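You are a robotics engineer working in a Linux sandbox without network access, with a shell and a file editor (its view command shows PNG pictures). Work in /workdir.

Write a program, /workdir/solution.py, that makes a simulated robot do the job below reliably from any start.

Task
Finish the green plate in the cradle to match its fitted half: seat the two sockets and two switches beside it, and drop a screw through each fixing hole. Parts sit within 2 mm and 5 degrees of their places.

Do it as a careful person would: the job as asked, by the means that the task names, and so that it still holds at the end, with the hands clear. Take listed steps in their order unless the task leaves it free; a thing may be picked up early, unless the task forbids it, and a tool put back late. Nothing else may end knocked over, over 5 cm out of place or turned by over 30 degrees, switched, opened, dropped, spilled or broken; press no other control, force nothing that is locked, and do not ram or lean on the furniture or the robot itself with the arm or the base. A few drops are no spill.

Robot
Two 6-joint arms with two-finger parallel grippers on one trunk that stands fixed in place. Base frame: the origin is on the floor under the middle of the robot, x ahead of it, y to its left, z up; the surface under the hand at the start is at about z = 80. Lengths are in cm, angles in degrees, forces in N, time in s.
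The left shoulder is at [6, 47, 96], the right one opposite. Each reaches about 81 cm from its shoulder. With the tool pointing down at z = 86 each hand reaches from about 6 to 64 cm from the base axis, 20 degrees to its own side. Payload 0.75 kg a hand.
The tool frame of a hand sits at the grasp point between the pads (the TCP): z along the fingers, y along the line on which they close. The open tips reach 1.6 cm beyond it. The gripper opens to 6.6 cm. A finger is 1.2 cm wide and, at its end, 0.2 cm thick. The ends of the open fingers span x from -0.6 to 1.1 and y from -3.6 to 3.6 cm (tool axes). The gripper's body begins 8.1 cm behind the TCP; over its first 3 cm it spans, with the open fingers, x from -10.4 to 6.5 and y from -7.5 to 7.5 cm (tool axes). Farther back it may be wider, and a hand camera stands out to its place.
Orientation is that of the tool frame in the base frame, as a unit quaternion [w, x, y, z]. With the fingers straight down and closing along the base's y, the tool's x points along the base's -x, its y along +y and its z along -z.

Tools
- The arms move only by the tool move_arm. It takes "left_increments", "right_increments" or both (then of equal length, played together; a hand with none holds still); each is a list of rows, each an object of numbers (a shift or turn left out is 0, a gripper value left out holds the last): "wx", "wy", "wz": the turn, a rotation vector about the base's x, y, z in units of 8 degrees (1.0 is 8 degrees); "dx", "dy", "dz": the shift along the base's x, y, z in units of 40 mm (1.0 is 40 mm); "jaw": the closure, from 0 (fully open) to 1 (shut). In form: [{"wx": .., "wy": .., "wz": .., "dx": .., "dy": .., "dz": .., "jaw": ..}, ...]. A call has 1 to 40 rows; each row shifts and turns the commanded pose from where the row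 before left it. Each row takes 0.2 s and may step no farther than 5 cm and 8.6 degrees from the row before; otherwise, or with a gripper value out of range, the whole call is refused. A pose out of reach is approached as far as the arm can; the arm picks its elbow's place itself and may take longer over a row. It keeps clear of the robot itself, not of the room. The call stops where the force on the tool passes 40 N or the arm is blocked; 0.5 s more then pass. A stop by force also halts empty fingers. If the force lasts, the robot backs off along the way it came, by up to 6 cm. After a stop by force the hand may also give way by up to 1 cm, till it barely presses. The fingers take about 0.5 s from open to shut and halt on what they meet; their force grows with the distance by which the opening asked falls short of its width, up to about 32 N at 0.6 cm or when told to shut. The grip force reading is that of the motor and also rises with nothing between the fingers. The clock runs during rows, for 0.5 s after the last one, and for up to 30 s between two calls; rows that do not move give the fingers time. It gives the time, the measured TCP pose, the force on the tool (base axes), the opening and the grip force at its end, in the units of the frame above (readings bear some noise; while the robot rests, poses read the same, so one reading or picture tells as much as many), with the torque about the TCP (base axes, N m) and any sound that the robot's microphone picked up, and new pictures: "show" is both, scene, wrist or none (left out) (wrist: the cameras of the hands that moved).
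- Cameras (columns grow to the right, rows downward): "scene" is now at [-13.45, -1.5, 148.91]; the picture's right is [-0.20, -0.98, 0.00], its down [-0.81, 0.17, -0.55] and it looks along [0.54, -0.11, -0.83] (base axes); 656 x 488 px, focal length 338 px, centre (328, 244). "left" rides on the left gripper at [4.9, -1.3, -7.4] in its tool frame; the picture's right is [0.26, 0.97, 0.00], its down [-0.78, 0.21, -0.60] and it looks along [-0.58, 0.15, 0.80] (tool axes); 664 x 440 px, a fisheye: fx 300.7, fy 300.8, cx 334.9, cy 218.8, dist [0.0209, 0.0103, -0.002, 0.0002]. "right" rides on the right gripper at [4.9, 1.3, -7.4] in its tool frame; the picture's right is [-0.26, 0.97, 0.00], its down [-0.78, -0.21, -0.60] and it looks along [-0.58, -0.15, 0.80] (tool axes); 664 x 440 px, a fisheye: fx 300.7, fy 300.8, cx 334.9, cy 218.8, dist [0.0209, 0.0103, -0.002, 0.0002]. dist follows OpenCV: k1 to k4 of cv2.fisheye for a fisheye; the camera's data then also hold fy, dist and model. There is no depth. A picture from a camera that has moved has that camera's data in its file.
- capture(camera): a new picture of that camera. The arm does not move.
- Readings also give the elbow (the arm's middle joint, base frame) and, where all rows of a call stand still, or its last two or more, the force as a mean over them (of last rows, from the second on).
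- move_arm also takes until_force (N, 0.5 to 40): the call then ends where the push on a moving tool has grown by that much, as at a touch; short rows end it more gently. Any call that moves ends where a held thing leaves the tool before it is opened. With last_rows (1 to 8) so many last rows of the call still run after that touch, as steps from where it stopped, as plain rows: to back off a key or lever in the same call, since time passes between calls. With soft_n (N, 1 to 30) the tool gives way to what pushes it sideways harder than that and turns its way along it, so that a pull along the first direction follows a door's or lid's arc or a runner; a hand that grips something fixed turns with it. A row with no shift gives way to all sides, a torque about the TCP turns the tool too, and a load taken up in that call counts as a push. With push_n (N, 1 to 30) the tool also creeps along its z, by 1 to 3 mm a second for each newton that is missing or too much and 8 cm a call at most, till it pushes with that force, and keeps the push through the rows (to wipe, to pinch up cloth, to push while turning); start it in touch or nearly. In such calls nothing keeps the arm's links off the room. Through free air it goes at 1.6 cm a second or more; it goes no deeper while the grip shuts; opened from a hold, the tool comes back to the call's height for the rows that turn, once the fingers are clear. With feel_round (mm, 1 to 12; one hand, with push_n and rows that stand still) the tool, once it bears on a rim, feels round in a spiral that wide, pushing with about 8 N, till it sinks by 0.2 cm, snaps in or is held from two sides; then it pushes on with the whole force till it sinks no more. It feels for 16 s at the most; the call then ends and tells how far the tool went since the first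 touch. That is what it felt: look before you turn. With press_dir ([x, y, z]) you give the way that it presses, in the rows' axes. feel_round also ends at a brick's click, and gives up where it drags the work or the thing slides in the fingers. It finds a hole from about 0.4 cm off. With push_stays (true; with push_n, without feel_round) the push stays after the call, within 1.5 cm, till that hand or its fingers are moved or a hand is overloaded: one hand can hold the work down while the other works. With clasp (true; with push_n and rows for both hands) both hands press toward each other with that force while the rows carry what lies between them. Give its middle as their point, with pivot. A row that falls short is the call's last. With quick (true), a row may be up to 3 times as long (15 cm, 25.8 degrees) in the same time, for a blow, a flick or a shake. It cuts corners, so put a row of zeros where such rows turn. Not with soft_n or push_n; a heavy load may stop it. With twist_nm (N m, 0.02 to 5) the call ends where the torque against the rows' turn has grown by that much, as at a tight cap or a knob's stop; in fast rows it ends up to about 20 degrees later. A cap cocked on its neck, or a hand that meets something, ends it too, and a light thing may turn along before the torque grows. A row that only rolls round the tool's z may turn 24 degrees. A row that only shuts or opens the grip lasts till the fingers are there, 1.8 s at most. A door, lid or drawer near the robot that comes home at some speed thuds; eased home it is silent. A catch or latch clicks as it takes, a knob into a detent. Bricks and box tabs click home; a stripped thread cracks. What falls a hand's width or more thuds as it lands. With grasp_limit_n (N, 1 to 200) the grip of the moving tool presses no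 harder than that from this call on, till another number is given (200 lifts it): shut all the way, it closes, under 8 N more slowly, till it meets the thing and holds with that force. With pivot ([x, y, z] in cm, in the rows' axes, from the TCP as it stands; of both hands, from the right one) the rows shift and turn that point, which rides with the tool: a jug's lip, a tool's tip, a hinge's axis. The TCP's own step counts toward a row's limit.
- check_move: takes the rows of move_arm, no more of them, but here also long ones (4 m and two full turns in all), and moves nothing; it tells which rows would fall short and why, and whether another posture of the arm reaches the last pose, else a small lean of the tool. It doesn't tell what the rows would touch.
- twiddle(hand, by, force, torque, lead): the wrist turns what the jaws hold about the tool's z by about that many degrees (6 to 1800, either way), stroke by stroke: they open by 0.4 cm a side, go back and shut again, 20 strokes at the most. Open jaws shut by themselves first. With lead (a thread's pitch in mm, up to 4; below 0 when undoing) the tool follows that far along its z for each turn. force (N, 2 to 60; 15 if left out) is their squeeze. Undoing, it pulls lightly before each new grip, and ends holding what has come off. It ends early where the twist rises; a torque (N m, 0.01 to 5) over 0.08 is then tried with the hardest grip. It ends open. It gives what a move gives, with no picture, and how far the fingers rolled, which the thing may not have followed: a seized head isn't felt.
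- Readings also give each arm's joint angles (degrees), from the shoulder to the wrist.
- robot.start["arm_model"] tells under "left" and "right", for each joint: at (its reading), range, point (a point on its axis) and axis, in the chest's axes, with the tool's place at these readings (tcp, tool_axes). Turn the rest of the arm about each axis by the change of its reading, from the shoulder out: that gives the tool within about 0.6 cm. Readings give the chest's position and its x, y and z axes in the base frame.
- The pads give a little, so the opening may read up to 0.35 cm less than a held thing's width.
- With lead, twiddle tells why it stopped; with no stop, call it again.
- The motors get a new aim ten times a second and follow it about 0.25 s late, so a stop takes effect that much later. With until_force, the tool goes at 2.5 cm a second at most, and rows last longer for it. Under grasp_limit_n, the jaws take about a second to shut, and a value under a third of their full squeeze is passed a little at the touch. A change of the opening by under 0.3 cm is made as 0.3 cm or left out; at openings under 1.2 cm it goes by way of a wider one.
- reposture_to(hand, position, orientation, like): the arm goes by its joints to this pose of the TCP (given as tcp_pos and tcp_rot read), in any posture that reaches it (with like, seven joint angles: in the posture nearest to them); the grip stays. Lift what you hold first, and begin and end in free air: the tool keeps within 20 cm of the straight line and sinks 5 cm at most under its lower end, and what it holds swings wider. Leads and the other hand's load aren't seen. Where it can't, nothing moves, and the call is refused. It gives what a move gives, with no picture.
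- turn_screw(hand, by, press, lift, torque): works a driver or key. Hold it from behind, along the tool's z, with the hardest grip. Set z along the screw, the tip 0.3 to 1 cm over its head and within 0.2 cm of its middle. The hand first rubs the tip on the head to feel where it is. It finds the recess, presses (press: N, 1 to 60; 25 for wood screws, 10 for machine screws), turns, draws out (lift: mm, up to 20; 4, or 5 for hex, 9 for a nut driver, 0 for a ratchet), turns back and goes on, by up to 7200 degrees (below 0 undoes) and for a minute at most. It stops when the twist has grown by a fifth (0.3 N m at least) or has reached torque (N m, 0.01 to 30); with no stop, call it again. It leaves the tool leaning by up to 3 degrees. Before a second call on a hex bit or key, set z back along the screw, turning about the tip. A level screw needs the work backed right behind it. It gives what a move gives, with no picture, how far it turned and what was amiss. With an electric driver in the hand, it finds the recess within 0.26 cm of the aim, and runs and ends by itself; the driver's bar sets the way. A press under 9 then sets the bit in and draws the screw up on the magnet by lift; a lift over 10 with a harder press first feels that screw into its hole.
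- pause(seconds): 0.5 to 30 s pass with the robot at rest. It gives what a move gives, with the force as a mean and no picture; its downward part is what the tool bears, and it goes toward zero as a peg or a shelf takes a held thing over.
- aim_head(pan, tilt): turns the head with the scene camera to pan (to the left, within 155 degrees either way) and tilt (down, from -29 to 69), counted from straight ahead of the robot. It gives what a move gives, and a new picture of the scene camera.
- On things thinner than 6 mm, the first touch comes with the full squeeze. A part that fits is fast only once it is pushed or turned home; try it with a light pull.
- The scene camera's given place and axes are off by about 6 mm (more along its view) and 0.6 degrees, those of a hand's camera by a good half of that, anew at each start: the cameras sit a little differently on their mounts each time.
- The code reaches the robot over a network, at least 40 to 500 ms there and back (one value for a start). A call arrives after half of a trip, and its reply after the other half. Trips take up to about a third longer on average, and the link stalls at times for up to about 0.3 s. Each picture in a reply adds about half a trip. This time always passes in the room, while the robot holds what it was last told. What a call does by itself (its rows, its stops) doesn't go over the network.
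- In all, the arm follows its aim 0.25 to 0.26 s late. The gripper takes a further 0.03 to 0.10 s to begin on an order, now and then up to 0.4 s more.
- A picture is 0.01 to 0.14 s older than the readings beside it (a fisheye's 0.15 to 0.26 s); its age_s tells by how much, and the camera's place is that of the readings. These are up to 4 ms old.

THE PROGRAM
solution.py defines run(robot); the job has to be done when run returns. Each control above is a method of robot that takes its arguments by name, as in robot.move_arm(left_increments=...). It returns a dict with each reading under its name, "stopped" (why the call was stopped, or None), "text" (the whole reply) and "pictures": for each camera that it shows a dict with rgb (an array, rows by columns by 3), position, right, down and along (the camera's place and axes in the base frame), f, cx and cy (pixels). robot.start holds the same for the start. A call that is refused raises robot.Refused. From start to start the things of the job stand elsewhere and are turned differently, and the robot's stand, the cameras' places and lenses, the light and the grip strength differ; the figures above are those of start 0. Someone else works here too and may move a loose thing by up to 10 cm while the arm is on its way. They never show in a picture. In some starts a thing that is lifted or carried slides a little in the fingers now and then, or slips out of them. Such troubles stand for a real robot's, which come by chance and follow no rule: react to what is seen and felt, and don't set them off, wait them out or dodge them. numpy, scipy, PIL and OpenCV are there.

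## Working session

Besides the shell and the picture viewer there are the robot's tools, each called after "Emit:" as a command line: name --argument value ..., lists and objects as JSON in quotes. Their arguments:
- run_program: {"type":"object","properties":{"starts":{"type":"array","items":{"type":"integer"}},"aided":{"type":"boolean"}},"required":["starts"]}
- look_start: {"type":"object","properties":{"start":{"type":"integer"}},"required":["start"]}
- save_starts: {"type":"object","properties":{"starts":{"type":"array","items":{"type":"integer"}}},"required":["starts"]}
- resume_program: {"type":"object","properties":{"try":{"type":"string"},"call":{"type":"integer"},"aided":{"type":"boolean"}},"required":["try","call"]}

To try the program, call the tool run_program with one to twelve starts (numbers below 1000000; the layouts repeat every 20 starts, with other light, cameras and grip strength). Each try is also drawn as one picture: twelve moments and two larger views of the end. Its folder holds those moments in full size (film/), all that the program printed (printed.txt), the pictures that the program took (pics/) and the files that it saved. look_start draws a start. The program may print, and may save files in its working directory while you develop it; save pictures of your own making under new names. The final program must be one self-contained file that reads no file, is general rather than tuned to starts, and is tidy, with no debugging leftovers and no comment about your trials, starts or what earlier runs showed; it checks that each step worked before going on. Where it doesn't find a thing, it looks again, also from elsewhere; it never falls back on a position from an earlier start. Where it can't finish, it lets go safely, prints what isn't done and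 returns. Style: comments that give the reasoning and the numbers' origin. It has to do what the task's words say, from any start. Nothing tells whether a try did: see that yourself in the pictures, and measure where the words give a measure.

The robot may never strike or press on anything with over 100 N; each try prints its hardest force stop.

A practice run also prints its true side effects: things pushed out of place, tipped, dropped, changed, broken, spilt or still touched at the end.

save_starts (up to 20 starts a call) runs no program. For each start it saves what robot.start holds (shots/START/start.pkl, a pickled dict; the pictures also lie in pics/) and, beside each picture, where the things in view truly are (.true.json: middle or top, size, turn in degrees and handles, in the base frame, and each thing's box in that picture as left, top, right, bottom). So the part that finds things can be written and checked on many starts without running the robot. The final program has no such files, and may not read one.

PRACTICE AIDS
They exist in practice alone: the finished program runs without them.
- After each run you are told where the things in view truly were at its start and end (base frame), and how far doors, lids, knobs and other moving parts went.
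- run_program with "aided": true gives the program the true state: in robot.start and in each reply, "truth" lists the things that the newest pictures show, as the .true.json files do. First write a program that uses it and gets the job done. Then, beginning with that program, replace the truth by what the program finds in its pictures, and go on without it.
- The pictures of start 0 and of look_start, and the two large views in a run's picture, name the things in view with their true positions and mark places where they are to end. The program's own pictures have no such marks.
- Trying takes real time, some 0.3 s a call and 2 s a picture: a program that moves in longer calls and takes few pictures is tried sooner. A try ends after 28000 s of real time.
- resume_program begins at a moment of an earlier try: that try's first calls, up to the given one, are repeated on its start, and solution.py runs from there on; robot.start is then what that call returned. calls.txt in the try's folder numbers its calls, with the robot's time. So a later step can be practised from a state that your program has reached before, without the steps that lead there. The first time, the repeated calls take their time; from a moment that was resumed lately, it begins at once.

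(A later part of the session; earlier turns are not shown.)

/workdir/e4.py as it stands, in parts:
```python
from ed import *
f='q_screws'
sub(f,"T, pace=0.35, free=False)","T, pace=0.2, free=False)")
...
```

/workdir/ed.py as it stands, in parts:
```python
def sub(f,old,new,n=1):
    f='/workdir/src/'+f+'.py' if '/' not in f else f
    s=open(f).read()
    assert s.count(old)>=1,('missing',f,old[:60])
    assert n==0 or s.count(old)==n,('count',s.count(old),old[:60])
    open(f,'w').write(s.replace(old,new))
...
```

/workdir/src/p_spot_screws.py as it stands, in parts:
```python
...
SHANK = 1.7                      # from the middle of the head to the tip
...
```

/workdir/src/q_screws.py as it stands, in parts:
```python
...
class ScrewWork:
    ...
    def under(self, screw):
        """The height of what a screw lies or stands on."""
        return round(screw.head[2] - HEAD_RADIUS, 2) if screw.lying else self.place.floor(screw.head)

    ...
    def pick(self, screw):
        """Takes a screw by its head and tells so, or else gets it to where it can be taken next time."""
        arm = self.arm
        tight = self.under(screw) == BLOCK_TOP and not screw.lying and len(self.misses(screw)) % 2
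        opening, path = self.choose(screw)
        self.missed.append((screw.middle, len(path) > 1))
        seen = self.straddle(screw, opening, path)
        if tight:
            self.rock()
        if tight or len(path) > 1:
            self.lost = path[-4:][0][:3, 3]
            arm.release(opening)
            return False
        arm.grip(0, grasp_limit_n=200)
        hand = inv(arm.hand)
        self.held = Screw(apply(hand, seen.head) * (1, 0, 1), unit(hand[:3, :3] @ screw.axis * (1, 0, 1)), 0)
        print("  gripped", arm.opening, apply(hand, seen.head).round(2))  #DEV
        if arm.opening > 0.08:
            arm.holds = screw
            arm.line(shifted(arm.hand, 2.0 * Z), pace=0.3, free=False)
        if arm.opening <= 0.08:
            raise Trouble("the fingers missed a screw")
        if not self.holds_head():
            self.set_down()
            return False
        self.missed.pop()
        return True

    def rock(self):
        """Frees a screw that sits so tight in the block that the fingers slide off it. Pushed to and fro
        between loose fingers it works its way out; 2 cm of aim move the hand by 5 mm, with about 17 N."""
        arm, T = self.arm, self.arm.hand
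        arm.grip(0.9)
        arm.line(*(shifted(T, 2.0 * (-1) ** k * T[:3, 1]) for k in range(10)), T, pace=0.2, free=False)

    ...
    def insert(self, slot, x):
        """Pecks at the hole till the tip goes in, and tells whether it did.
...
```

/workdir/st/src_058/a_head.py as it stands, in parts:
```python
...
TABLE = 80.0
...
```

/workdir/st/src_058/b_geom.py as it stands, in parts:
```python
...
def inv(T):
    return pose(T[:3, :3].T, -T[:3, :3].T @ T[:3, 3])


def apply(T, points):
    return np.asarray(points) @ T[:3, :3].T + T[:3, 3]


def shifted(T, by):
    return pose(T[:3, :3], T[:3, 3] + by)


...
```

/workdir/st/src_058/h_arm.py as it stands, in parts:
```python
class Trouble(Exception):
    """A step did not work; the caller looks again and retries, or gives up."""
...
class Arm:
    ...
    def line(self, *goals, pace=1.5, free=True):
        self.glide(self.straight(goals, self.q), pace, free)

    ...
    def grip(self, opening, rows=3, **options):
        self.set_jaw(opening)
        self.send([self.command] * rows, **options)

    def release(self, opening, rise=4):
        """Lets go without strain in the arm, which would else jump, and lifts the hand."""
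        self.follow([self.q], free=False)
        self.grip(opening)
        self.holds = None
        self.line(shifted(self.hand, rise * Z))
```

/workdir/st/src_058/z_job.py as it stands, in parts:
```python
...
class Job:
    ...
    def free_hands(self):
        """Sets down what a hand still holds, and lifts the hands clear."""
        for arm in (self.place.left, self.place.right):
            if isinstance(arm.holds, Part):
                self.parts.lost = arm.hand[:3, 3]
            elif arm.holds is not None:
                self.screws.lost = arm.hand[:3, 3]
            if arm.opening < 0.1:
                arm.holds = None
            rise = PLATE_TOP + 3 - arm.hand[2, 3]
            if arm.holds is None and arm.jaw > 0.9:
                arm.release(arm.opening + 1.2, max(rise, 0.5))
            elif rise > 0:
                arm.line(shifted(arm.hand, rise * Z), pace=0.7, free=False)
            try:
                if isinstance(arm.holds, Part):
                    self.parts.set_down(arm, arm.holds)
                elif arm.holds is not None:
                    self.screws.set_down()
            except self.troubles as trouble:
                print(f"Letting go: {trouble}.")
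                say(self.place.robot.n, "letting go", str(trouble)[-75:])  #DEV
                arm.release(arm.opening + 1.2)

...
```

```bash
cd /workdir && cat src/k_scene.py && cat dev/t_rim.py && cat dev/t_res.py && grep -n "CRADLE" src/e_models.py
```

```text
# ---------------------------------------------------------------- the workplace

class Workplace:
    """The arms, the cameras and what is known of the table."""
    HIGH = TABLE + 8.0           # a travel height well over all that stands in reach
    OTHERS = 11.0                # other people's work begins this far behind the plate's middle
    # Places to look at, in the plate's frame: the plate, the strip before it, the table beyond its empty end.
    ROUND = [(-12, -14), (-14, -17), (-14, -24), (-13, -33), (-6, -35), (3, -33), (-6, -27), (3, -24),
             (-6, -19), (3, -14), (-2, -7), (-13, -5), (-2, 2), (-13, 6)]

    def __init__(self, robot):
        self.robot = robot
        self.left, self.right = Arm(robot, "left"), Arm(robot, "right")
        self.scene_lens = Lens(robot.start["pictures"]["scene"])
        self.cloth = self.plate = self.block = None
        self.empty = list(SLOTS)
        self.parts, self.screws = [], []     # the loose ones

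    def obstacles(self):
        """The poses and boxes of all that stands on the table."""
        boxes = [(self.plate, box) for box in (*CRADLE_PIECES, ROW)] + [(self.block, BLOCK)]
        boxes += [(thing.T, thing.box) for thing in self.parts + self.screws]
        return [(T, box) for T, box in boxes if T is not None]

    def in_clutter(self, point):
        """Other people's boxes and papers lie from 28 cm behind the plate and 65 cm beyond it, but not in the table's corner."""
        x, y, _ = apply(inv(self.plate), point)
        return x > max(25, y + 8) or y < -58

    def floor(self, points):
        """The height of the surface under each point. The cradle's ends count as level with the plate."""
        local = apply(inv(self.plate), points)
        on_ends = within(local, 0 * Z, *(2 * CRADLE[1, :2] - 0.2)) & (np.abs(local[..., 1]) > CRADLE_PIECES[3, 0, 1])
        on_block = self.block is not None and within(apply(inv(self.block), points), 0 * Z, *(2 * BLOCK[1, :2] - 0.2))
        return np.select([within(local, 0 * Z, *(2 * ROW[1, :2])), within(local, 0 * Z, *PLATE_SIZE) | on_ends, on_block],
                         [FACE, PLATE_TOP, BLOCK_TOP], TABLE)[()]

    def clearance(self, T, opening, floor=TABLE):
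        """The room that a hand at T has: the least of the fingers' distance from what rises over the floor
        and the gripper body's from things and table, less 1 cm, as its shape is known only roughly."""
        fingers, body = (apply(T, points) for points in hand_points(opening))
        room = body[:, 2].min() - TABLE - 1
        for at, box in self.obstacles():
            room = min(room, box_distance(body, at, box).min() - 1)
            if box_corners(at, box)[:, 2].max() > floor + 0.25:
                room = min(room, box_distance(fingers, at, box).min())
        return room

    def free_spots(self, thing, arm):
        """Bare places on the cloth near a thing, where this arm can set it down and the right
        one take it upright (26 to 52 cm from a shoulder). The best come first."""
        spots = grid_points((-28, 0), 40, 1.5, TABLE - PLATE_TOP).reshape(-1, 3)
        spots = apply(self.plate, spots[spots[:, 0] < self.OTHERS - 4])
        room = np.min([box_distance(spots, T, box) for T, box in self.obstacles()], 0)
        room = np.minimum(room, np.add(self.cloth.inland(spots), 2))
        right, own = (np.linalg.norm((spots - one.chain.shoulder)[:, :2], axis=1) for one in (self.right, arm))
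        cost = (np.maximum(np.abs(right - 39) - 13, 0) + np.maximum(np.abs(own - 39) - 13, 0) + np.maximum(7 - room, 0)
                + 0.1 * np.linalg.norm(spots - thing.T[:3, 3], axis=1))
        good = (room > 4.2) & (right < 58)
        if not good.any():
            raise Trouble("there is no room to set a thing down")
        return spots[good][np.argsort(cost[good])]

    def park(self, arm):
        """Takes a hand straight ahead of its shoulder, out of the other's way and the head's view."""
        goal = pose(aimed(0), arm.chain.shoulder + (26, 0, 3))
        if np.abs(between(arm.hand, goal) * [1, 1, 1, 20, 20, 20]).max() > 4:
            arm.travel(goal, self.HIGH)

    def make_way(self, arm):
        """Readies an empty hand for work: the other one parks, and its own fingers open."""
        self.park(self.left if arm is self.right else self.right)
        arm.set_jaw(arm.WIDE)

    def overview(self, target):
        """A picture from the head, turned to the target. The plate, once known, sets it right."""
        way = target - self.robot.start["pictures"]["scene"]["position"]
        reply = self.robot.aim_head(pan=float(bearing(way)), tilt=float(min(angle(way, Z) - 90, 68)))
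        view = View(reply["pictures"]["scene"], self.scene_lens)
        if self.plate is not None:
            plate = find_plate([view], self.plate[:3, 3], 4, [yaw_of(self.plate)], 0.2, 0.4, self.empty)
            if plate is not None:
                view.T = shifted(view.T, (self.plate - plate)[:3, 3])
        return view

    def picture(self, arm):
        view = View(self.robot.capture(camera=arm.side)["pictures"][arm.side], arm.lens)
        view.q, view.opening = arm.q, arm.opening
        view.T, view.read = arm.hand @ arm.mount, arm.chain.forward(arm.q) @ arm.mount
        view.free = np.float32(~grown(finger_mask(arm.lens, arm.mount, arm.opening), 3)
                               & (arm.lens.all_rays[..., 2] > 0.5))
        view.pattern, view.is_cloth = cloth_pattern(view)
        self.mask_fixtures(view)
        return view

    def mask_fixtures(self, view):
        """Wood looks like the yellow stripes, but stands higher and would mislead the map."""
        view.is_cloth *= view.free
        for T, box in ((self.plate, CRADLE + [0 * Z, 0.6 * Z]), (self.block, BLOCK)):
            if T is not None:
                view.is_cloth *= ~grown(hull_mask(view.lens, box_corners(inv(view.T) @ T, box)), 12)

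    def look(self, arm):
        """A picture with its camera's true pose, from which the arm learns its own."""
        view = self.picture(arm)
        view.located = self.cloth.locate(view, 24 if arm.sightings else 64, 0.55)
        print("   look", self.robot.n, arm.side, view.located, getattr(view, "blocks", 0), round(getattr(view, "share", 0), 2), between(arm.hand, view.T @ inv(arm.mount))[:3].round(2))  #DEV
        if view.located:
            arm.note(view.q, view.T)
            arm.learn()
        return view

    def lookout(self, arm, target, distance, swing=0, slant=0):
        """A hand pose whose camera has the target in the free part of its picture, with the
        line of sight as near to this slant from the plumb line as the arm's reach allows."""
        sight = turn(Y, -12) @ Z
        yaw = bearing(target - arm.chain.shoulder) + swing
        for tilt in sorted((12, 24, 0, 36, -12, -24, -36), key=lambda tilt: abs(abs(tilt - 12) - slant)):
            R = aimed(yaw, tilt)
            T = pose(R, target - R @ (distance * sight + arm.mount[:3, 3]))
            T[2, 3] = max(T[2, 3], PLATE_TOP + 3.5)
            if arm.posture(T) is not None:
                return T
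        return None

    def visit(self, arm, target, distance, swing=0, slant=0):
        """A picture from such a lookout, or None if there is none in reach."""
        T = self.lookout(arm, target, distance, swing, slant)
        if T is None:
            return None
        self.make_way(arm)
        arm.travel(T, self.HIGH)
        return self.look(arm)

    def cover(self, arm, target):
        """Extends the map to the target, in steps that overlap what is known of it. An arm that
        has not found itself on the map yet begins with a look at the known part, which the
        right one first carries to where both reach, beside the plate's fitted end."""
        if not arm.sightings:
            shared = apply(self.plate, (-10, 20, TABLE - PLATE_TOP))
            self.cover(self.right, np.array([min(shared[0], 38), np.clip(shared[1], -3, 3), TABLE]))
        for _ in range(6):
            middles = np.array(self.cloth.middles)
            way = (target - middles) * (1, 1, 0)
            k = np.argmin(np.linalg.norm(way, axis=1))
            distance = np.linalg.norm(way[k])
            if distance < 7 and arm.sightings:
                return
            steps = (min(distance, 11),) if arm.sightings else (0, 5, 10)
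            view = next(filter(None, (self.visit(arm, middles[k] + step * unit(way[k]), 20) for step in steps)), None)
            if view is None or not view.located:
                return
            self.cloth.add(view)

    def survey(self):
        """Finds the plate and the block and maps the cloth round them. Gives the pictures."""
        self.cloth, self.plate, self.block = Cloth(), None, None
        for arm in (self.left, self.right):
            self.park(arm)
            view = View(self.robot.start["pictures"][arm.side], arm.lens)
            view.opening = self.robot.start[arm.side + "_opening"]
            arm.mount = fit_mount(arm.mount, [view])
        for least, y in itertools.product((0.55, 0.35), (-15, -45, 25)):
            scene = self.overview(np.array([40, y, TABLE]))
            plate = find_plate([scene], (40, y), 35, np.arange(0, 360, 4), 0.4, least)
            if plate is not None:
                break
        else:
            raise Trouble("the green plate is not in view")

        arm, views = self.right, []
        for k, spot in enumerate(self.ROUND):
            T = self.lookout(arm, apply(plate, (*spot, TABLE - PLATE_TOP)), 18)
            if T is None:
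                continue
            arm.set_jaw((6.6, 5.5, 4.4)[k % 3])
            arm.travel(T, self.HIGH)
            view = self.picture(arm)
            if not views or self.cloth.locate(view, 48, 0.35):
                views.append(view)
                self.cloth.add(view)
                if len(views) in (2, 3, 6):
                    self.settle_map(arm, views)
        arm.mount = fit_mount(arm.mount, views)
        print("located", len(views))  #DEV
        self.settle_map(arm, views)
        self.plate = find_plate(views, plate[:3, 3], 7, yaw_of(plate) + np.arange(-10, 11), 0.2, 0.5)
        if self.plate is None:
            raise Trouble("the hand's camera does not find the plate")
        self.block = find_block(views, self.plate)
        for view in views:
            self.mask_fixtures(view)
        self.settle_map(arm, views)
        self.block = find_block(views, self.plate)
        return views

    def settle_map(self, arm, views):
        """Fits the map's pictures together, and the arm's errors to them. Pictures alone leave
        the scale open: it comes from the plate, once that is found."""
        adjust(views)
        if self.plate is not None:
            self.fit_plate(views, (10, 6, 3))
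            ratios, weights = [], []
            for view in views:
                T, share, count = fit_outlines(self.plate, lambda T: plate_sightings(view, self.empty),
                                               stiffness(2, 0.02), (4, 2, 2))
                ratios.append((view.eye[2] - T[2, 3] + PLATE_TOP - TABLE) / (view.eye[2] - TABLE))
                weights.append(1e-9 + (share > 0.6) * count ** 2 * np.linalg.norm(view.eye - apply(T, -6 * Y)) ** -8.0 * 20 ** 8)
            scale, middle = np.average(ratios, weights=weights), apply(self.plate, (TABLE - PLATE_TOP) * Z)
            print("scale", scale, np.round(ratios, 3), np.round(weights / np.sum(weights), 2))  #DEV
            for view in views:
                view.T = shifted(view.T, (scale - 1) * (view.eye - middle))
            self.fit_plate(views, (4, 2))
        self.cloth = Cloth(views)
        arm.sightings = []
        for view in views:
            arm.note(view.q, view.T)
        arm.learn()

    def plate_views(self):
        """Close pictures of the half that is to be fitted, and of the cradle's end."""
        views = [self.visit(self.right, apply(self.plate, (x, y, 0)), 14) for x, y in ((0, -4), (0, -10), (-1.5, -14))]
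        return [view for view in views if view is not None]

    def fit_plate(self, views, reaches):
        T, share, _ = fit_outlines(self.plate, lambda T: [s for view in views for s in plate_sightings(view, self.empty)],
                                   stiffness((1, 1, 1e-4), (1e-3, 1e-3, 5)), reaches)
        print("fit plate", between(self.plate, T).round(3), round(share, 2))  #DEV
        if share > 0.4:
            self.plate = T
        return share > 0.4
# after t_res.py: lets screws fall on the plate and takes the review's pictures
def main(robot):
    name=resumed(robot);S=J.screws;W=J.place;S.missed=[];rng=np.random.default_rng(SEED)
    _insert=ScrewWork.insert;done=set()
    def insert(self,slot,x):
        if len(done)>=NDROP or (slot,x) in done: return _insert(self,slot,x)
        done.add((slot,x))
        px=rng.uniform(-3,3);at=apply(W.plate,(px,rng.uniform(-15.7,-14.6),.25))
        T=self.plumb(at);R=turn(turn(Z,90*np.sign(-px)+rng.uniform(-35,35))@X,22)
        T=pose(R@T[:3,:3],at+R@(T[:3,3]-at))
        self.arm.line(shifted(self.arm.hand,.5*Z),shifted(T,1.8*Z),T);W.look(self.arm);self.arm.line(T);say(robot.n,'DROP');return True
    ScrewWork.insert=insert
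    _review=ScrewWork.review
    def review(self):
        _review(self)
        say('  true',[(apply(inv(W.plate),t['centre']).round(1).tolist(),t['tilt']) for t in robot.truth if t['name']=='fixing screw' and (t['tilt']>12 or t['centre'][2]>82.8) and np.abs(apply(inv(W.plate),t['centre'])+7*Y).max()<12])
    ScrewWork.review=review
    try:
        for _ in range(3):
            J.persist(S.step,lambda:S.open,16);S.review()
            if not S.open: break
    except Trouble as e: say('gave up',e)
    verdict(J)
SEED,NDROP=1,6
def main(robot):
    name=resumed(robot)
    try: J.persist(J.parts.step,lambda:J.place.empty,6)
    except Trouble as e: say('gave up',e)
    say('empty',len(J.place.empty))
21:CRADLE = np.array([[-4.8, -16.4, -2.85], [4.8, 16.4, 0.15]])
22:CRADLE_PIECES = np.array([[[-4.8, -16.4, -2.85], [4.8, 16.4, -2.2]], [[-3.9, -16.4, -2.85], [3.9, 16.4, 0]],
```

```bash
cd /workdir && ls runs | tail -20 && ls runs/061* && tail -80 runs/061*/printed.txt
```

```text
056_start1017
056_start1018
056_start1019
057_start1001
057_start1002
057_start1009
057_start1011
057_start1013
057_start404
057_start405
058_start1004
058_start1005
058_start1006
058_start1010
058_start1021
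058_start1022
058_start1029
059_start1011
060_start1011
061_start1011
calls.txt
film
film.png
log.txt
looks.pkl
pics
printed.txt
rec.pkl
rec_0216.pkl
solution.py
057_start1011_166 [-0.01  0.01 -0.03]
22 DROP
26 a screw is not down in its hole
38 review 8 [] [(0.67, [-1.9, -14.9, 0.3])]
  true [([-1.4, -14.6, 0.2], 85)]
97 DROP
101 a screw is not down in its hole
113 review 7 [] [(0.55, [1.2, -14.1, 0.3])]
  true [([1.6, -14.3, 0.2], 85)]
122 there is no free side of the block to turn the screw against
177 DROP
181 a screw is not down in its hole
193 review 6 [] [(0.53, [0.3, -15.3, 0.3])]
  true [([0.7, -15.2, 0.3], 84)]
250 DROP
254 a screw is not down in its hole
266 review 5 [] [(0.64, [-1.2, -14.8, 0.3])]
  true [([-2.3, -14.9, 0.2], 84)]
329 DROP
333 a screw is not down in its hole
345 review 4 [] [(0.56, [0.7, -15.6, 0.3])]
  true [([-0.3, -15.1, 0.2], 79)]
401 DROP
405 a screw is not down in its hole
417 review 3 [] [(0.6, [1.7, -15.9, 0.3])]
  true [([0.6, -15.7, 0.3], 85)]
427 on the tool passed its limit at 47 N (the readings are from after the stop)
gave up the right arm stopped in row 5 (right hand): the force on the tool passed its limit at 56 N (the readings are from after the stop)
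VERDICT (3, [(-2.3, -8.11, []), (2.3, -11.63, [])])
```

```bash
cd /workdir && cat > /tmp/e1.py <<'EOF'
import sys; sys.path.insert(0,'/workdir')
from ed import *
sub('q_screws','''        arm.grip(0, grasp_limit_n=200)
        hand = inv(arm.hand)
''','''        self.shut(screw, opening)
        hand = inv(arm.hand)
''')
sub('q_screws','''    def rock(self):
''','''    def shut(self, screw, opening):
        """Shuts the fingers. Off the table, a grip across a screw that is wider than its head has
        caught an edge under it, which must not be pulled at: they try again a little higher."""
        for _ in range(4):
            self.arm.grip(0, grasp_limit_n=200)
            if self.arm.opening < 0.65 or opening > SHANK or self.under(screw) == TABLE:
                return
            say(self.place.robot.n, "wide grip", self.arm.opening, apply(inv(self.place.plate), self.arm.hand[:3, 3]).round(2))  #DEV
            self.arm.release(opening, 0.12)
        raise Trouble("the fingers do not shut on a screw")

    def rock(self):
''')
sub('z_job','''            if arm.holds is None and arm.jaw > 0.9:
                arm.release(arm.opening + 1.2, max(rise, 0.5))
            elif rise > 0:
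                arm.line(shifted(arm.hand, rise * Z), pace=0.7, free=False)
            try:
''','''            try:
                if arm.holds is None and arm.jaw > 0.9:
                    arm.release(arm.opening + 1.2, max(rise, 0.5))
                elif rise > 0:
                    arm.line(shifted(arm.hand, rise * Z), pace=0.7, free=False)
''')
EOF
python3 /tmp/e1.py; sed -n 1,50p src/e_models.py
```

```text
# ---------------------------------------------------------------- the things' shapes
# All sizes are measured on the things, in close pictures. The plate's frame lies in the
# middle of its top, x across it and y toward the fitted half. A part's frame lies in the
# middle of its face, x along it; seated, its axes are the plate's.

PLATE_TOP = TABLE + 2.85
PLATE_SIZE = (7.8, 30.3)
SLOTS = [("socket", -2.33), ("switch", -5.85), ("switch", -8.11), ("socket", -11.63)]
CUT_OUT = {"socket": (3.574, 3.27), "switch": (3.574, 1.275)}
PART_LENGTH = 5.6
PART_WIDTH = {"socket": 4.5, "switch": 2.2}
PART_TOP = TABLE + 2.05          # a loose part stands on its terminals
FLANGE = 0.5
FACE = PLATE_TOP + FLANGE        # of a seated part
FIXING = 2.3                     # the fixing holes lie this far from a part's middle
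SOCKET_HOLES = [(1.154, 0, 0.71), (-0.197, 0.922, 0.46), (-0.197, -0.922, 0.46),
                (-1.098, 0.84, 0.46), (-1.098, -0.84, 0.46)]     # x, y, diameter; earth first
# Boxes, as two opposite corners. The cradle is a board with a U-shaped support at each end.
CRADLE = np.array([[-4.8, -16.4, -2.85], [4.8, 16.4, 0.15]])
CRADLE_PIECES = np.array([[[-4.8, -16.4, -2.85], [4.8, 16.4, -2.2]], [[-3.9, -16.4, -2.85], [3.9, 16.4, 0]],
                          [[-4.8, -16.4, -2.85], [4.8, -12.8, 0.15]], [[-4.8, 12.8, -2.85], [4.8, 16.4, 0.15]]])
ROW = np.array([[-2.8, -13.9, 0], [2.8, 13.9, FLANGE]])          # round the seated parts
BLOCK = np.array([[-2.8, -5.6, -1.4], [2.8, 5.6, 0]])            # the wooden block with holes for screws
BLOCK_TOP = TABLE + 1.4


def finger_outline(opening, eye):
    """The fingers' sharp edges that stand against the background, in the hand frame."""
    pieces = []
    for s in (1, -1):
        def inner(d):
            return np.array([-0.49 - 0.359 * d, s * (opening / 2 + 0.102 * d), -d])

        def outer(d):
            return np.array([0.49 + 0.198 * d, s * (opening / 2 + 0.206 + 0.448 * d), -d])
        pieces.append(segment(outer(0.2), outer(2.3), -s * Y, 0.08))
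        if opening > 2 and s * eye[1] < opening / 2 - 0.5:
            pieces.append(segment(inner(0), inner(0) + 0.98 * X, -Z, 0.05, 0.12))
            pieces.append(segment(inner(0.3), inner(3.5), s * Y, 0.1))
    return np.concatenate(pieces)


def hull_mask(lens, corners):
    """The pixels that a convex body covers, given its corners in the camera's frame."""
    flat = corners[:, :2] / np.maximum(corners[:, 2:], 0.05)
    ring = cv2.convexHull(np.float32(flat))[:, 0]
    ring = unit(np.c_[ring, np.ones(len(ring))])
    rim = np.concatenate([np.linspace(a, b, 12) for a, b in zip(ring, np.roll(ring, -1, 0))])
```

```bash
cd /workdir && grep -n "^SHANK\|^HEAD_RADIUS" src/*.py; sed -i 's/or opening > SHANK or self.under/or opening > 2 or self.under/' src/q_screws.py && sed -n 28,56p src/z_job.py && cat dev/t_full.py dev/state.py
```

```text
src/p_spot_screws.py:5:HEAD_RADIUS, SHANK_RADIUS = 0.28, 0.135
src/p_spot_screws.py:6:SHANK = 1.7                      # from the middle of the head to the tip
            raise Trouble("the work does not get on")

    def free_hands(self):
        """Sets down what a hand still holds, and lifts the hands clear."""
        for arm in (self.place.left, self.place.right):
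            if isinstance(arm.holds, Part):
                self.parts.lost = arm.hand[:3, 3]
            elif arm.holds is not None:
                self.screws.lost = arm.hand[:3, 3]
            if arm.opening < 0.1:
                arm.holds = None
            rise = PLATE_TOP + 3 - arm.hand[2, 3]
            try:
                if arm.holds is None and arm.jaw > 0.9:
                    arm.release(arm.opening + 1.2, max(rise, 0.5))
                elif rise > 0:
                    arm.line(shifted(arm.hand, rise * Z), pace=0.7, free=False)
                if isinstance(arm.holds, Part):
                    self.parts.set_down(arm, arm.holds)
                elif arm.holds is not None:
                    self.screws.set_down()
            except self.troubles as trouble:
                print(f"Letting go: {trouble}.")
                say(self.place.robot.n, "letting go", str(trouble)[-75:])  #DEV
                arm.release(arm.opening + 1.2)

    def survey(self):
        self.screws.spot(self.place.survey())
        self.surveyed = True
def checkpoint(job):
    global J;J=job
    R=J.place.robot
    print('=====',R.n,len(J.place.empty),len(J.screws.open))
    if CKPT and type(R).__name__=='Replay' and R.n in CKPT: dump((J.place,J),f'/workdir/st/{R.name}_{R.n}.pkl')
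CKPT=globals().get('CKPT',())
def verdict(J):
    R=J.place.robot;W=J.place
    W.overview(apply(W.plate,-10*Y));T=list(R.truth)
    W.right.set_jaw(6.6);W.right.travel(W.lookout(W.right,apply(W.plate,-7*Y),15),W.HIGH);W.picture(W.right);T+=R.truth
    W.right.travel(W.lookout(W.right,apply(W.plate,(2,-2,0)),15),W.HIGH);W.picture(W.right);T+=R.truth
    pl=[t for t in T if t['name']=='half-fitted plate'][0];P=inv(pose(turn(Z,pl['yaw']+90),[*pl['centre'][:2],PLATE_TOP]))
    bad=[]
    for kind,y in SLOTS:
        ok=[t for t in T if kind in t['name'] and np.abs(apply(P,t['centre'])-(0,y,-.55 if kind=='socket' else -.37)).max()<.21 and t['tilt']<4 and abs((t['yaw']-pl['yaw']+90)%(360 if kind=='socket' else 180)-90)<5]
        if not ok: bad.append((kind,y))
        for x in (FIXING,-FIXING):
            s=[apply(P,t['centre'])[2].round(2) for t in T if t['name']=='fixing screw' and np.abs(apply(P,t['centre'])[:2]-(x,y)).max()<.3]
            print('screw',kind,y,x,s)
            if not s or s[0]>-.1: bad.append((x,y,s[:1]))
    say('VERDICT','OK' if not bad else (len(bad),bad[:2]))
def main(robot):
    globals().get('_run',run)(robot)
    if robot.truth: verdict(J)
_look=Workplace.look;_LK=open('looks.pkl','wb')
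def _logged(self,arm):
    v=_look(self,arm)
    pickle.dump(dict(n=self.robot.n,side=arm.side,T=v.T,opening=v.opening,mount=arm.mount,plate=self.plate,block=self.block,located=v.located,open=list(J.screws.open),empty=list(self.empty),holds=arm.holds is not None),_LK);_LK.flush()
    return v
Workplace.look=_logged
import pickle,gzip
_MINE='Lens View Cloth Chain Lag Arm Workplace Part PartWork Screw ScrewWork Job Trouble'.split()
class _P(pickle.Pickler):
    def persistent_id(s,o):
        if isinstance(o,type) and o.__name__ in _MINE: return ('class',o.__name__)
        if isinstance(o,type) and o.__name__=='Refused': return ('refused',None)
        if type(o).__name__ in ('Recorder','Replay'): return ('robot',None)
        if type(o).__name__=='Lens': return ('lens',pickle.dumps({k:v for k,v in o.__dict__.items() if k not in ('pixels','all_rays')}),o.pixels.shape[:2])
        if isinstance(o,np.ndarray) and o.dtype==np.float32 and o.ndim==3 and o.shape[2]==3 and o.shape[0]>400: return ('img',cv2.imencode('.png',o.astype(np.uint8))[1].tobytes())
def dump(o,name):
    with gzip.open(name,'wb',1) as f: _P(f).dump(o)
def load(name,robot):
    lenses={}
    class U(pickle.Unpickler):
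        def persistent_load(s,p):
            if p[0]=='class': return globals()[p[1]]
            if p[0]=='refused': return robot.Refused
            if p[0]=='lens':
                if p[1] not in lenses:
                    l=lenses[p[1]]=object.__new__(Lens);l.__dict__.update(pickle.loads(p[1]))
                    l.pixels=np.dstack(np.meshgrid(np.arange(p[2][1]),np.arange(p[2][0]))).astype(float);l.all_rays=l.rays(l.pixels)
                return lenses[p[1]]
            if p[0]=='img': return cv2.imdecode(np.frombuffer(p[1],np.uint8),1).astype(np.float32)
            return robot
    with gzip.open(name,'rb') as f: return U(f).load()
import json,glob
def resumed(robot):
    global J
    CKS={f[15:-5]:json.load(open(f)) for f in glob.glob('/workdir/st/ck_*.json')}
    tcp=np.array(robot.start['right_tcp_pos'])
    name=min(CKS,key=lambda k:np.abs(tcp-CKS[k]).max());say(name,tcp-CKS[name])
    robot.start['pictures'].setdefault('scene',{'position':np.array([-13.45,-1.5,148.9])})
    J=load(f'/workdir/st/ck_{name}.pkl',robot)
    for k,v in ScrewWork(J.place).__dict__.items(): J.screws.__dict__.setdefault(k,v)
    return name
```

```bash
cd /workdir && cat > /tmp/e2.py <<'EOF'
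import sys; sys.path.insert(0,'/workdir')
from ed import *
sub('q_screws','''            arm.holds = screw
            arm.line(shifted(arm.hand, 2.0 * Z), pace=0.3, free=False)
''','''            # What does not come up does not count as held, and so is let go rather than pulled at again.
            arm.line(shifted(arm.hand, 2.0 * Z), pace=0.3, free=False)
            arm.holds = screw
''')
EOF
python3 /tmp/e2.py; grep -n "holds" src/m_parts.py; sed -i 's/rng.uniform(-15.7,-14.6)/rng.uniform(-15.95,-15.45)/; s/rng.uniform(-35,35)/rng.uniform(-15,15)/; s/SEED,NDROP=1,6/SEED,NDROP=2,6/' dev/t_rim.py && python3 mk.py dev/rec.py dev/t_full.py dev/state.py dev/t_res.py dev/t_rim.py && ls st/ck_* && cat src/m_parts.py
```

```text
182:        part.held, arm.holds = inv(arm.hand) @ part.T, part
244:        part.held, arm.holds = inv(arm.hand) @ squared, part
st/ck_030_start134_335.pkl
st/ck_030_start134_455.pkl
st/ck_030_start138_308.pkl
st/ck_030_start144_206.pkl
st/ck_030_start144_416.pkl
st/ck_030_start154_381.pkl
st/ck_030_start154_554.pkl
st/ck_030_start154_649.pkl
st/ck_030_start158_191.pkl
st/ck_047_start163_163.json
st/ck_047_start163_163.pkl
st/ck_047_start163_175.pkl
st/ck_047_start167_318.json
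st/ck_047_start167_318.pkl
st/ck_047_start167_328.pkl
st/ck_047_start169_389.json
st/ck_047_start169_389.pkl
st/ck_047_start169_423.pkl
st/ck_054_start199_161.json
st/ck_054_start199_161.pkl
st/ck_054_start283_173.json
st/ck_054_start283_173.pkl
st/ck_057_start1011_166.json
st/ck_057_start1011_166.pkl
st/ck_057_start1013_225.json
st/ck_057_start1013_225.pkl


# ---------------------------------------------------------------- sockets and switches

class PartWork:
    """Seats the parts. Only the right arm reaches the slots, and only with the part held by
    its ends and the hand nearly upright; a part it cannot take so is first brought nearer."""

    def __init__(self, place):
        self.place = place
        self.lost = None                     # where a part fell or was missed
        self.tried = []                      # the places at which parts were to be taken

    def tries(self, part):
        return sum(np.linalg.norm((part.T[:3, 3] - spot)[:2]) < 1.5 for spot in self.tried)

    def find(self):
        """Notes the standing parts that are still wanted, by the head's camera, nearest first."""
        place = self.place
        place.park(place.left)
        place.park(place.right)
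        parts = spot_parts(place.overview(apply(place.plate, 12 * Y)), place.plate, apply(place.plate, 6 * Y), 38)
        parts = [part for part in parts if not place.in_clutter(part.T[:3, 3])]
        parts.sort(key=lambda part: np.linalg.norm(part.T[:3, 3] - apply(place.plate, 20 * Y)) / 200 - part.score)
        print("found", [(p.kind, round(float(p.score), 2), p.T[:2, 3].round(1).tolist()) for p in parts])  #DEV
        wanted = [kind for kind, _ in place.empty]
        place.parts = [part for kind in PART_WIDTH for part in [one for one in parts if one.kind == kind][:wanted.count(kind)]]
        place.parts.sort(key=lambda part: (self.tries(part), np.linalg.norm(part.T[:3, 3] - place.right.chain.shoulder)))

    def nearer_arm(self, point):
        """The right arm as far as it looks straight down, beyond that the nearer one."""
        left, right = (np.linalg.norm((point - arm.chain.shoulder)[:2]) for arm in (self.place.left, self.place.right))
        return self.place.right if right < max(left, 54) else self.place.left

    def on_row(self, spot):
        return self.place.floor(spot + circle(3)).max() == FACE

    def examine(self, patch):
        """The part at this patch, seen from above and from three sides, or None."""
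        place, arm = self.place, self.nearer_arm(patch)
        place.cover(arm, patch)
        lift = (place.floor(patch + circle(3)).max() - TABLE) * Z
        above = place.visit(arm, patch + lift, 18)
        if above is None:
            return None
        patches = spot_patches(above, place, patch, 6)
        if not patches and not self.on_row(patch):
            return None
        centre = min(patches, key=lambda other: np.linalg.norm(other - patch), default=patch)
        centre = above.meet(centre - above.eye, centre[2] + lift[2] / 2)
        views = [above, *filter(None, [place.visit(arm, centre + lift / 2, 17, swing, 36) for swing in (100, 0, -100)])]
        part = fit_perched(views, centre, {kind for kind, _ in place.empty}) if self.on_row(patch) and len(views) > 2 else None
        if part is not None or not patches:
            return part
        part = fit_tumbled(views, place, centre)
        print("examined", place.robot.n, part.kind, apply(part.T, part.box.mean(0)).round(2), round(angle(part.T[:3, 2], Z)), round(part.score, 2))  #DEV
        if part.stands:
            part.T = pose(turn(Z, yaw_of(part.T)), (*part.T[:2, 3], PART_TOP))
        return part if part.score > 0.65 else None

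    def seek(self, spots):
        """Looks with the hands' cameras for a part in any pose, from over each spot in turn.
        On the white row a part makes no patch, so a spot there is examined in any case."""
        place = self.place
        known = [part.T[:3, 3] for part in place.parts]
        for spot in itertools.filterfalse(place.in_clutter, spots):
            view = place.visit(self.nearer_arm(spot), spot, 24)
            patches = spot_patches(view, place, spot, 15) if view is not None else []
            for patch in patches + [spot + 1.2 * Z] * bool(self.on_row(spot)):
                if all(np.linalg.norm((patch - other)[:2]) > 2.5 for other in known):
                    known.append(patch)
                    part = self.examine(patch)
                    if part is not None:
                        return part
        return None

    def next_part(self):
        """The part that was lost, else the nearest that the head sees well, else any that the hands find."""
        place = self.place
        if self.lost is not None:
            spot, self.lost = np.array([*self.lost[:2], TABLE]), None
            part = self.seek([spot, *(spot + circle(12, 4))])
            if part is not None:
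                return part
        self.find()
        doubtful = [part.T[:3, 3] - 2 * Z for part in place.parts if part.score < 0.68]
        place.parts = [part for part in place.parts if part.score >= 0.68]
        around = [(x, y, TABLE - PLATE_TOP) for y in (10, -8, 28, -26) for x in (9, -7)]
        around += [(0, y, TABLE - PLATE_TOP) for y in (10, 3, -3, -10)]
        part = place.parts.pop(0) if place.parts else self.seek(doubtful + list(apply(place.plate, around)))
        if part is None:
            raise Trouble("no loose part is in view")
        return part

    def seats(self, kind):
        """The next slot for this kind, and the poses that the part may have in it."""
        slot = next(slot for slot in self.place.empty if slot[0] == kind)
        return slot, [self.place.plate @ pose(turn(Z, yaw), (0, slot[1], FLANGE)) for yaw in (0, 180)]

    def choose_grasp(self, part, arms):
        """For a standing part: the arm, the hand's pose, and whether the part can go straight
        to its slot from there. None if no hand has the reach or the room."""
        options = []
        for arm, side, tilt, lean in itertools.product(arms, (90, -90, 0, 180), (0, 12, -12, 24, -24, 34, -36, -46), (0, 9, -9)):
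            R = aimed(yaw_of(part.T) + side, tilt) @ turn(X, lean)
            may_seat = arm is self.place.right and abs(side) == 90 and abs(tilt) <= 24 and lean == 0
            # For the slot the fingertips end just under the flange, else well under it.
            T = pose(R, apply(part.T, -FLANGE / 2 * Z) + R[:, 2] * (0.38 if may_seat else 0.6))
            stretch = arm.stretch(T)
            # A hand that passes a part on reaches 4 cm farther with a little tilt.
            cost = ((abs(tilt) if may_seat else 100 + abs(abs(tilt) - 14)) + 4 * abs(lean) + 8 * (abs(side) != 90)
                    + 3 * max(stretch - 55, 0) + 3 * R[:, 0] @ unit(T[:3, 3] - arm.chain.shoulder))
            if stretch < 61:
                options.append((cost, arm, T, may_seat))
        for _, arm, T, may_seat in sorted(options, key=lambda option: option[0]):
            if (self.place.clearance(T, arm.WIDE) > 0.4
                    and all(arm.posture(pose_) is not None for pose_ in (T, T @ pose(None, -5 * Z), shifted(T, 3 * Z)))):
                return arm, T, may_seat and all(arm.posture(shifted(seat @ inv(part.T) @ T, 4 * Z)) is not None
                                                for seat in self.seats(part.kind)[1])
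        return None

    def measure(self, view, part):
        """Finds the part anew in a close picture; it may have been moved. Tells whether it is there.
        From a low eye the rocker hides a long edge, so with its holes in place less of the outline will do."""
        near = [found.T for found in spot_parts(view, self.place.plate, part.T[:3, 3], 11) if found.kind == part.kind]
        near = sorted(near, key=lambda T: np.linalg.norm(T[:3, 3] - part.T[:3, 3]))[:1]
        prior = stiffness((1, 1, 0.01), (0.1, 0.1, 10)) if view.located else stiffness((1, 1, 0.2), (1, 1, 10))
        fits = []
        for T in near + [part.T]:
            for yaw in (0, 90, 180, 270) if part.kind == "socket" else (0,):
                fits.append(fit_part(view, part.kind, T @ pose(turn(Z, yaw)), prior))
        T, share, count = max(fits, key=lambda fit: fit[2] * holes_show(view, part.kind, fit[0]))
        print("  measure", part.kind, T[:3, 3].round(2), round(yaw_of(T), 1), round(share, 2), [f[2] for f in fits])  #DEV
        if count < 50 or share < (0.35 if holes_show(view, part.kind, T) > 0.25 else 0.5):
            return False
        part.T = T if part.kind == "socket" else stands_for(T, part.T)
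        return True

    def pick(self, part, arm, grasp, direct):
        """Takes a standing part, looking at it anew on the way down. Tells whether it can go straight to its slot."""
        place = self.place
        print("pick", part.kind, arm.side, direct, (inv(part.T) @ grasp)[:3, :3].round(2).tolist())  #DEV
        place.cover(arm, part.T[:3, 3] - 2 * Z)
        place.make_way(arm)
        for _ in range(3):
            arm.travel(grasp @ pose(None, -5 * Z), PLATE_TOP + 3.5)
            expected = part.T
            if not self.measure(place.look(arm), part):
                raise Trouble(f"the {part.kind} is not where it was seen")
            if np.abs(between(stands_for(part.T, expected), expected) * [1, 1, 1, 0, 0, 8]).max() < 1.5:
                break
            choice = self.choose_grasp(part, [arm])
            if choice is None:
                raise Trouble(f"the {part.kind} has been moved out of the {arm.side} hand's reach")
            _, grasp, direct = choice
        else:
            raise Trouble(f"the {part.kind} does not lie still")
        grasp = inv(part.T) @ stands_for(part.T, expected) @ inv(expected) @ grasp
        arm.line(part.T @ grasp @ pose(None, -2 * Z))
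        expected = part.T
        if not self.measure(place.look(arm), part) or np.abs(between(part.T, expected) * [1, 1, 1, 0, 0, 8]).max() > 0.8:
            raise Trouble(f"the {part.kind} has moved")
        arm.settle(part.T @ grasp @ pose(None, -1.3 * Z), (0.3, 0.2, 0.3), 0.7 * Z)
        arm.settle(part.T @ grasp, (0.2, 0.2, 0.1), 0.7 * Z)
        arm.grip(0, grasp_limit_n=200)
        width = PART_LENGTH if abs(grasp[0, 1]) > 0.7 else PART_WIDTH[part.kind]
        print("  gripped", arm.opening, width)  #DEV
        if not -0.6 < arm.opening - width < 0.3:
            raise Trouble(f"the fingers missed the {part.kind}")

        # While the part still stands on the table its height and level are known, which a
        # single picture tells only roughly.
        view = place.look(arm)
        centred = shifted(part.T, arm.hand[:3, 1] * -apply(inv(arm.hand), part.T[:3, 3])[1])
        aside = np.cross(Z, arm.hand[:3, 1])
        fits = [fit_part(view, part.kind, shifted(centred, by * aside), stiffness((0.2, 0.2, 0.003), (0.2, 0.2, 3)), (6, 3, 2, 2))
                for by in (0, 0.15, -0.15, 0.3, -0.3)]
        T = max(fits, key=lambda fit: fit[2] * holes_show(view, part.kind, fit[0]))[0]
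        part.sure = holes_show(view, part.kind, T) > 0.3        # a steeply tilted hand sees the face edge-on
        part.T = T if part.sure else centred
        print("  first fit", part.sure, [fit[2] for fit in fits], between(centred, part.T)[:3].round(2))  #DEV
        part.held, arm.holds = inv(arm.hand) @ part.T, part
        self.lift(arm, part, 1.0)
        return direct

    def lift(self, arm, part, height):
        """Lifts a part; one that lies partly under the plate's rim is first drawn out from there."""
        corners = apply(inv(self.place.plate) @ part.T, part.corners)
        under = CRADLE[1, 0] - np.abs(corners[:, 0]).min()
        if under > 0 and corners[:, 2].mean() < -0.5 and abs(corners[:, 1].mean()) < CRADLE[1, 1]:
            out = self.place.plate[:3, 0] * np.sign(corners[:, 0].mean())
            arm.line(shifted(arm.hand, under * out + 0.3 * Z), pace=0.5, free=False)
        arm.line(shifted(arm.hand, height * Z), pace=0.7, free=part.sure)

    def rescue_grasp(self, part):
        """For a part that lies anyhow: the arm, the hand's pose and opening, and the part's axis along which it closes.

        The hand leans toward the part's face as far as it can. Leaning the other way it then
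        sets the part down up to 90 degrees nearer to upright; face down takes two such turns.
        """
        place, options = self.place, []
        for axis, sign, askew in itertools.product(range(3), (1, -1), (0, 12, -12, 24, -24)):
            line, opening = sign * part.T[:3, axis], min(np.ptp(part.box[:, axis]) + 1.5, Arm.WIDE)
            lean, fingers = 90 - angle(line, Z) + askew, hand_points(opening)[0]
            if abs(lean) > 45 or (abs(askew) > 12 and lean * askew > 0):
                continue
            middle, across = apply(part.T, part.box.mean(0) if axis == 2 else -FLANGE / 2 * Z), unit(np.cross(Z, line))
            breadth = 1 / np.max(np.abs(across @ part.T[:3, :3]) / np.ptp(part.box, axis=0))
            for tilt, depth, aside in itertools.product(range(-48, 41, 8), (0.8, 0.4, 0.1), (0, 0.22, -0.22)):
                R = turn(Z, bearing(line) - 90) @ turn(X, lean) @ aimed(0, tilt)
                T = pose(R, middle + depth * R[:, 2] + aside * breadth * across)
                raised = max(TABLE + 0.12 - apply(T, fingers)[:, 2].min(), 0)
                cost = (2 * max(angle(R[:, 2], -part.T[:3, 2]) - 32, 0) + 0.5 * angle(R[:, 2], -Z) + abs(askew)
                        + 20 * (lean * askew > 0) + (0, 10, 200)[axis] + 30 * (raised - depth) + 200 * abs(aside))
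                options += [(cost + 10 * (arm is not self.nearer_arm(middle)), arm, shifted(T, raised * Z), opening, line)
                            for arm in (place.right, place.left) if arm.stretch(T) < 61]
        for _, arm, T, opening, line in sorted(options, key=lambda option: option[0]):
            path = [T @ pose(None, -back * Z) for back in (0, 2, 4.5)]
            if (all(place.clearance(one, gap) > 0.1 for one in path for gap in (opening, opening - 1))
                    and all(arm.posture(one) is not None for one in path + [shifted(T, 4 * Z)])):
                print("rescue", arm.side, "lean", round(angle(T[:3, 2], -Z)), (inv(part.T) @ T)[:3, 1:].T.round(2).tolist())  #DEV
                return arm, T, opening, line
        self.lost = None                     # another part may be in the way, and goes first
        raise Trouble(f"no arm can take the {part.kind}")

    def rescue(self, part):
        """Takes a part that lies anyhow, so as to stand it up, and gives the arm."""
        place = self.place
        arm, T, opening, line = self.rescue_grasp(part)
        above = T @ pose(None, -4.5 * Z)
        place.cover(arm, part.T[:3, 3])
        place.make_way(arm)
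        arm.travel(above, place.HIGH)
        place.look(arm)
        arm.set_jaw(opening)
        arm.settle(above, (0.3, 0.2, 0.4), Z, 3)
        arm.line(T, pace=0.5, free=False)
        arm.line(T, pace=0.5, free=False)
        arm.grip(0, grasp_limit_n=200)
        print("  gripped", arm.opening, apply(inv(T), arm.hand[:3, 3]).round(2))  #DEV
        if arm.opening < 0.3:
            raise Trouble(f"the fingers missed the {part.kind}")
        squared = nudged(part.T, np.r_[0, 0, 0, np.cross(line, T[:3, 1])])
        part.held, arm.holds = inv(arm.hand) @ squared, part
        self.lift(arm, part, 3.0)
        return arm

    def check_hold(self, arm, part):
        """Measures how the part sits in the fingers now.

        A part that slides goes down by its weight. That much is taken from the picture, which
        is good to 0.3 mm across the line of sight and 1.5 mm along it; any other change
        leaves the pose unsure.
        """
        close = self.place.look(arm)
        close.T = arm.mount
        if arm.opening < 0.2:
            raise Trouble(f"the {part.kind} has slipped out")
        seen = fit_held(close, part.kind, part.held) if part.sure else None
        if seen is None:
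            part.sure = False
            return
        change, down = between(part.held, seen), -part.held[:3, 2]
        sight = unit((seen[:3, 3] - close.eye) * (1, 0, 1))
        weight = np.diag([1, 0, 1]) / 0.03 ** 2 + np.outer(sight, sight) * (0.15 ** -2 - 0.03 ** -2)
        slide = down @ weight @ change[:3] / (down @ weight @ down + 0.2 ** -2)
        rest = change[:3] - slide * down
        part.sure &= rest @ weight @ rest < 12 and abs(change[4]) < np.radians(8)
        print("  hold", part.sure, (change * [1, 1, 1, 57, 57, 57]).round(2), "slide", round(slide, 2), "rest", round(rest @ weight @ rest, 1))  #DEV
        part.held = shifted(part.held, slide * down + rest - sight * (sight @ rest)) if part.sure else seen

    def set_down(self, arm, part):
        """Sets the part on a free spot, as upright as the hand can lean, for the right hand to take anew."""
        place, upright = self.place, part.held[:3, :3].T

        def rested(hand):
            points = np.vstack([apply(part.held, part.corners), hand_points(arm.WIDE)[0]])
            return shifted(hand, (TABLE - apply(hand, points)[:, 2].min()) * Z)
        shortfalls = sorted({max(angle(upright[:, 2], -Z) - lean, 0) for lean in (52, 46, 38, 28, 14)})
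        spots = place.free_spots(part, arm)[:40]
        for short, swing, spot in itertools.product(shortfalls, (0, 45, -45, 90, -90, 180), spots):
            R = turn(np.cross(upright[:, 2], -Z) + 1e-9, short) @ upright
            hand = rested(pose(turn(Z, bearing(spot - arm.chain.shoulder) + swing + 90 - bearing(R[:, 1])) @ R, spot))
            if place.clearance(hand, arm.WIDE) > 0.1 and all(arm.posture(shifted(hand, up * Z)) is not None for up in (0, 5)):
                break
        else:
            raise Trouble(f"the {part.kind} cannot be set down")
        print("  stage", spot.round(1), swing, "short", round(short))  #DEV
        arm.travel(shifted(hand, 1.5 * Z), PLATE_TOP + 2 + max(hand[2, 3] - TABLE, 1.2 if part.stands else 3.5))
        self.check_hold(arm, part)
        arm.settle(shifted(rested(hand), 0.5 * Z), (0.5, 0.5, 0.2), Z, 2)
        arm.line(shifted(rested(hand), -0.1 * Z), pace=0.2, free=False)
        arm.release(arm.WIDE)
        self.lost, self.tried = None if part.sure else spot, []

    def seat(self, arm, part):
        """Lowers the part into its slot: the terminals first, which have room, then the body,
        which has 1 mm a side. A body that meets the plate stops 1 cm over its seat; one that
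        goes in gets on till the fingertips meet the plate, and drops the rest when let go.
        Tells whether it went in."""
        place = self.place
        seat, turned = self.seats(part.kind)[1]
        if part.kind == "switch" and (seat @ inv(part.held))[:3, 0] @ place.plate[:3, 1] > 0:
            seat = turned

        def over(height):
            return shifted(seat, height * Z) @ inv(part.held)

        def offset():
            return apply(inv(seat), (arm.hand @ part.held)[:3, 3])
        arm.travel(over(3.0), PLATE_TOP + 3.5)
        for _ in range(4):
            self.check_hold(arm, part)
            if not part.sure:
                return False
            arm.settle(over(2.0), (0.12, 0.15, 0.25), 0.6 * Z)
            arm.settle(over(1.35), (0.07, 0.07, 0.15), 0.4 * Z)
            lowest = PLATE_TOP + 0.05 - apply(over(0), hand_points(arm.opening)[0])[:, 2].min()
            for height in (0.65, lowest):
                arm.line(over(max(height, lowest, 0.1)), pace=0.15, free=False)
                print("  down", offset().round(2), round(lowest, 2))  #DEV
                if offset()[2] > 0.9:
                    break
            if offset()[2] < 0.7:
                arm.release(arm.WIDE)
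                return True
            arm.line(shifted(arm.hand, (2.8 - offset()[2]) * Z), pace=0.5, free=False)
        return False

    def is_seated(self, view, slot):
        """Whether a picture shows the slot's part in its place: the task allows 2 mm and 5 degrees."""
        kind, y = slot
        seat = self.place.plate @ pose(None, (0, y, FLANGE))
        T, share, count = fit_part(view, kind, seat, stiffness((0.1, 0.1, 0.02), 1), (6, 3, 2))
        off = between(seat, T)
        print("  seated", (off * [1, 1, 1, 57, 57, 57]).round(2), round(share, 2), count)  #DEV
        right_way = kind == "switch" or np.median(darkness(view, apply(T, np.multiply(SOCKET_HOLES, (1, 1, 0))))) > 0.3
        return right_way and share > 0.55 and count > 40 and np.abs(off * [1, 1, 1, 2.3, 2.3, 2.3]).max() < 0.2

    def review(self):
        """Looks at the plate after a mishap: it may have shifted in the cradle, and a part may sit after all."""
        place = self.place
        views = place.plate_views()
        bare = [copy.copy(view) for view in views if view.located]
        for view in bare:
            view.free = view.free * ~grown(cv2.erode(view.pale, disc(2)) > 0.5, 8)
        if bare:
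            place.fit_plate(bare, (6, 3, 2))
        place.empty[:] = [slot for slot in place.empty if not any(self.is_seated(view, slot) for view in views)]

    def step(self):
        """Takes one part, and seats it or brings it to where it can be taken better.
        One that has twice not been got as a standing part is then taken as a tumbled one."""
        place = self.place
        if self.lost is not None and box_distance(self.lost, place.plate, CRADLE) < 8:
            self.review()
        if not place.empty:
            return
        part = self.next_part()
        self.lost = part.T[:3, 3]
        self.tried.append(self.lost)
        choice = self.choose_grasp(part, (place.right, place.left)) if part.stands and self.tries(part) % 3 else None
        if choice is None:
            self.set_down(self.rescue(part), part)
        elif not (self.pick(part, *choice) and self.seat(choice[0], part)):
            self.set_down(choice[0], part)
        else:
            slot, (seat, _) = self.seats(part.kind)
            self.lost = seat[:3, 3]
            if not self.is_seated(place.look(place.right), slot):
                raise Trouble(f"the {part.kind} does not sit in its slot")
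            place.empty.remove(slot)
            self.lost = None
```

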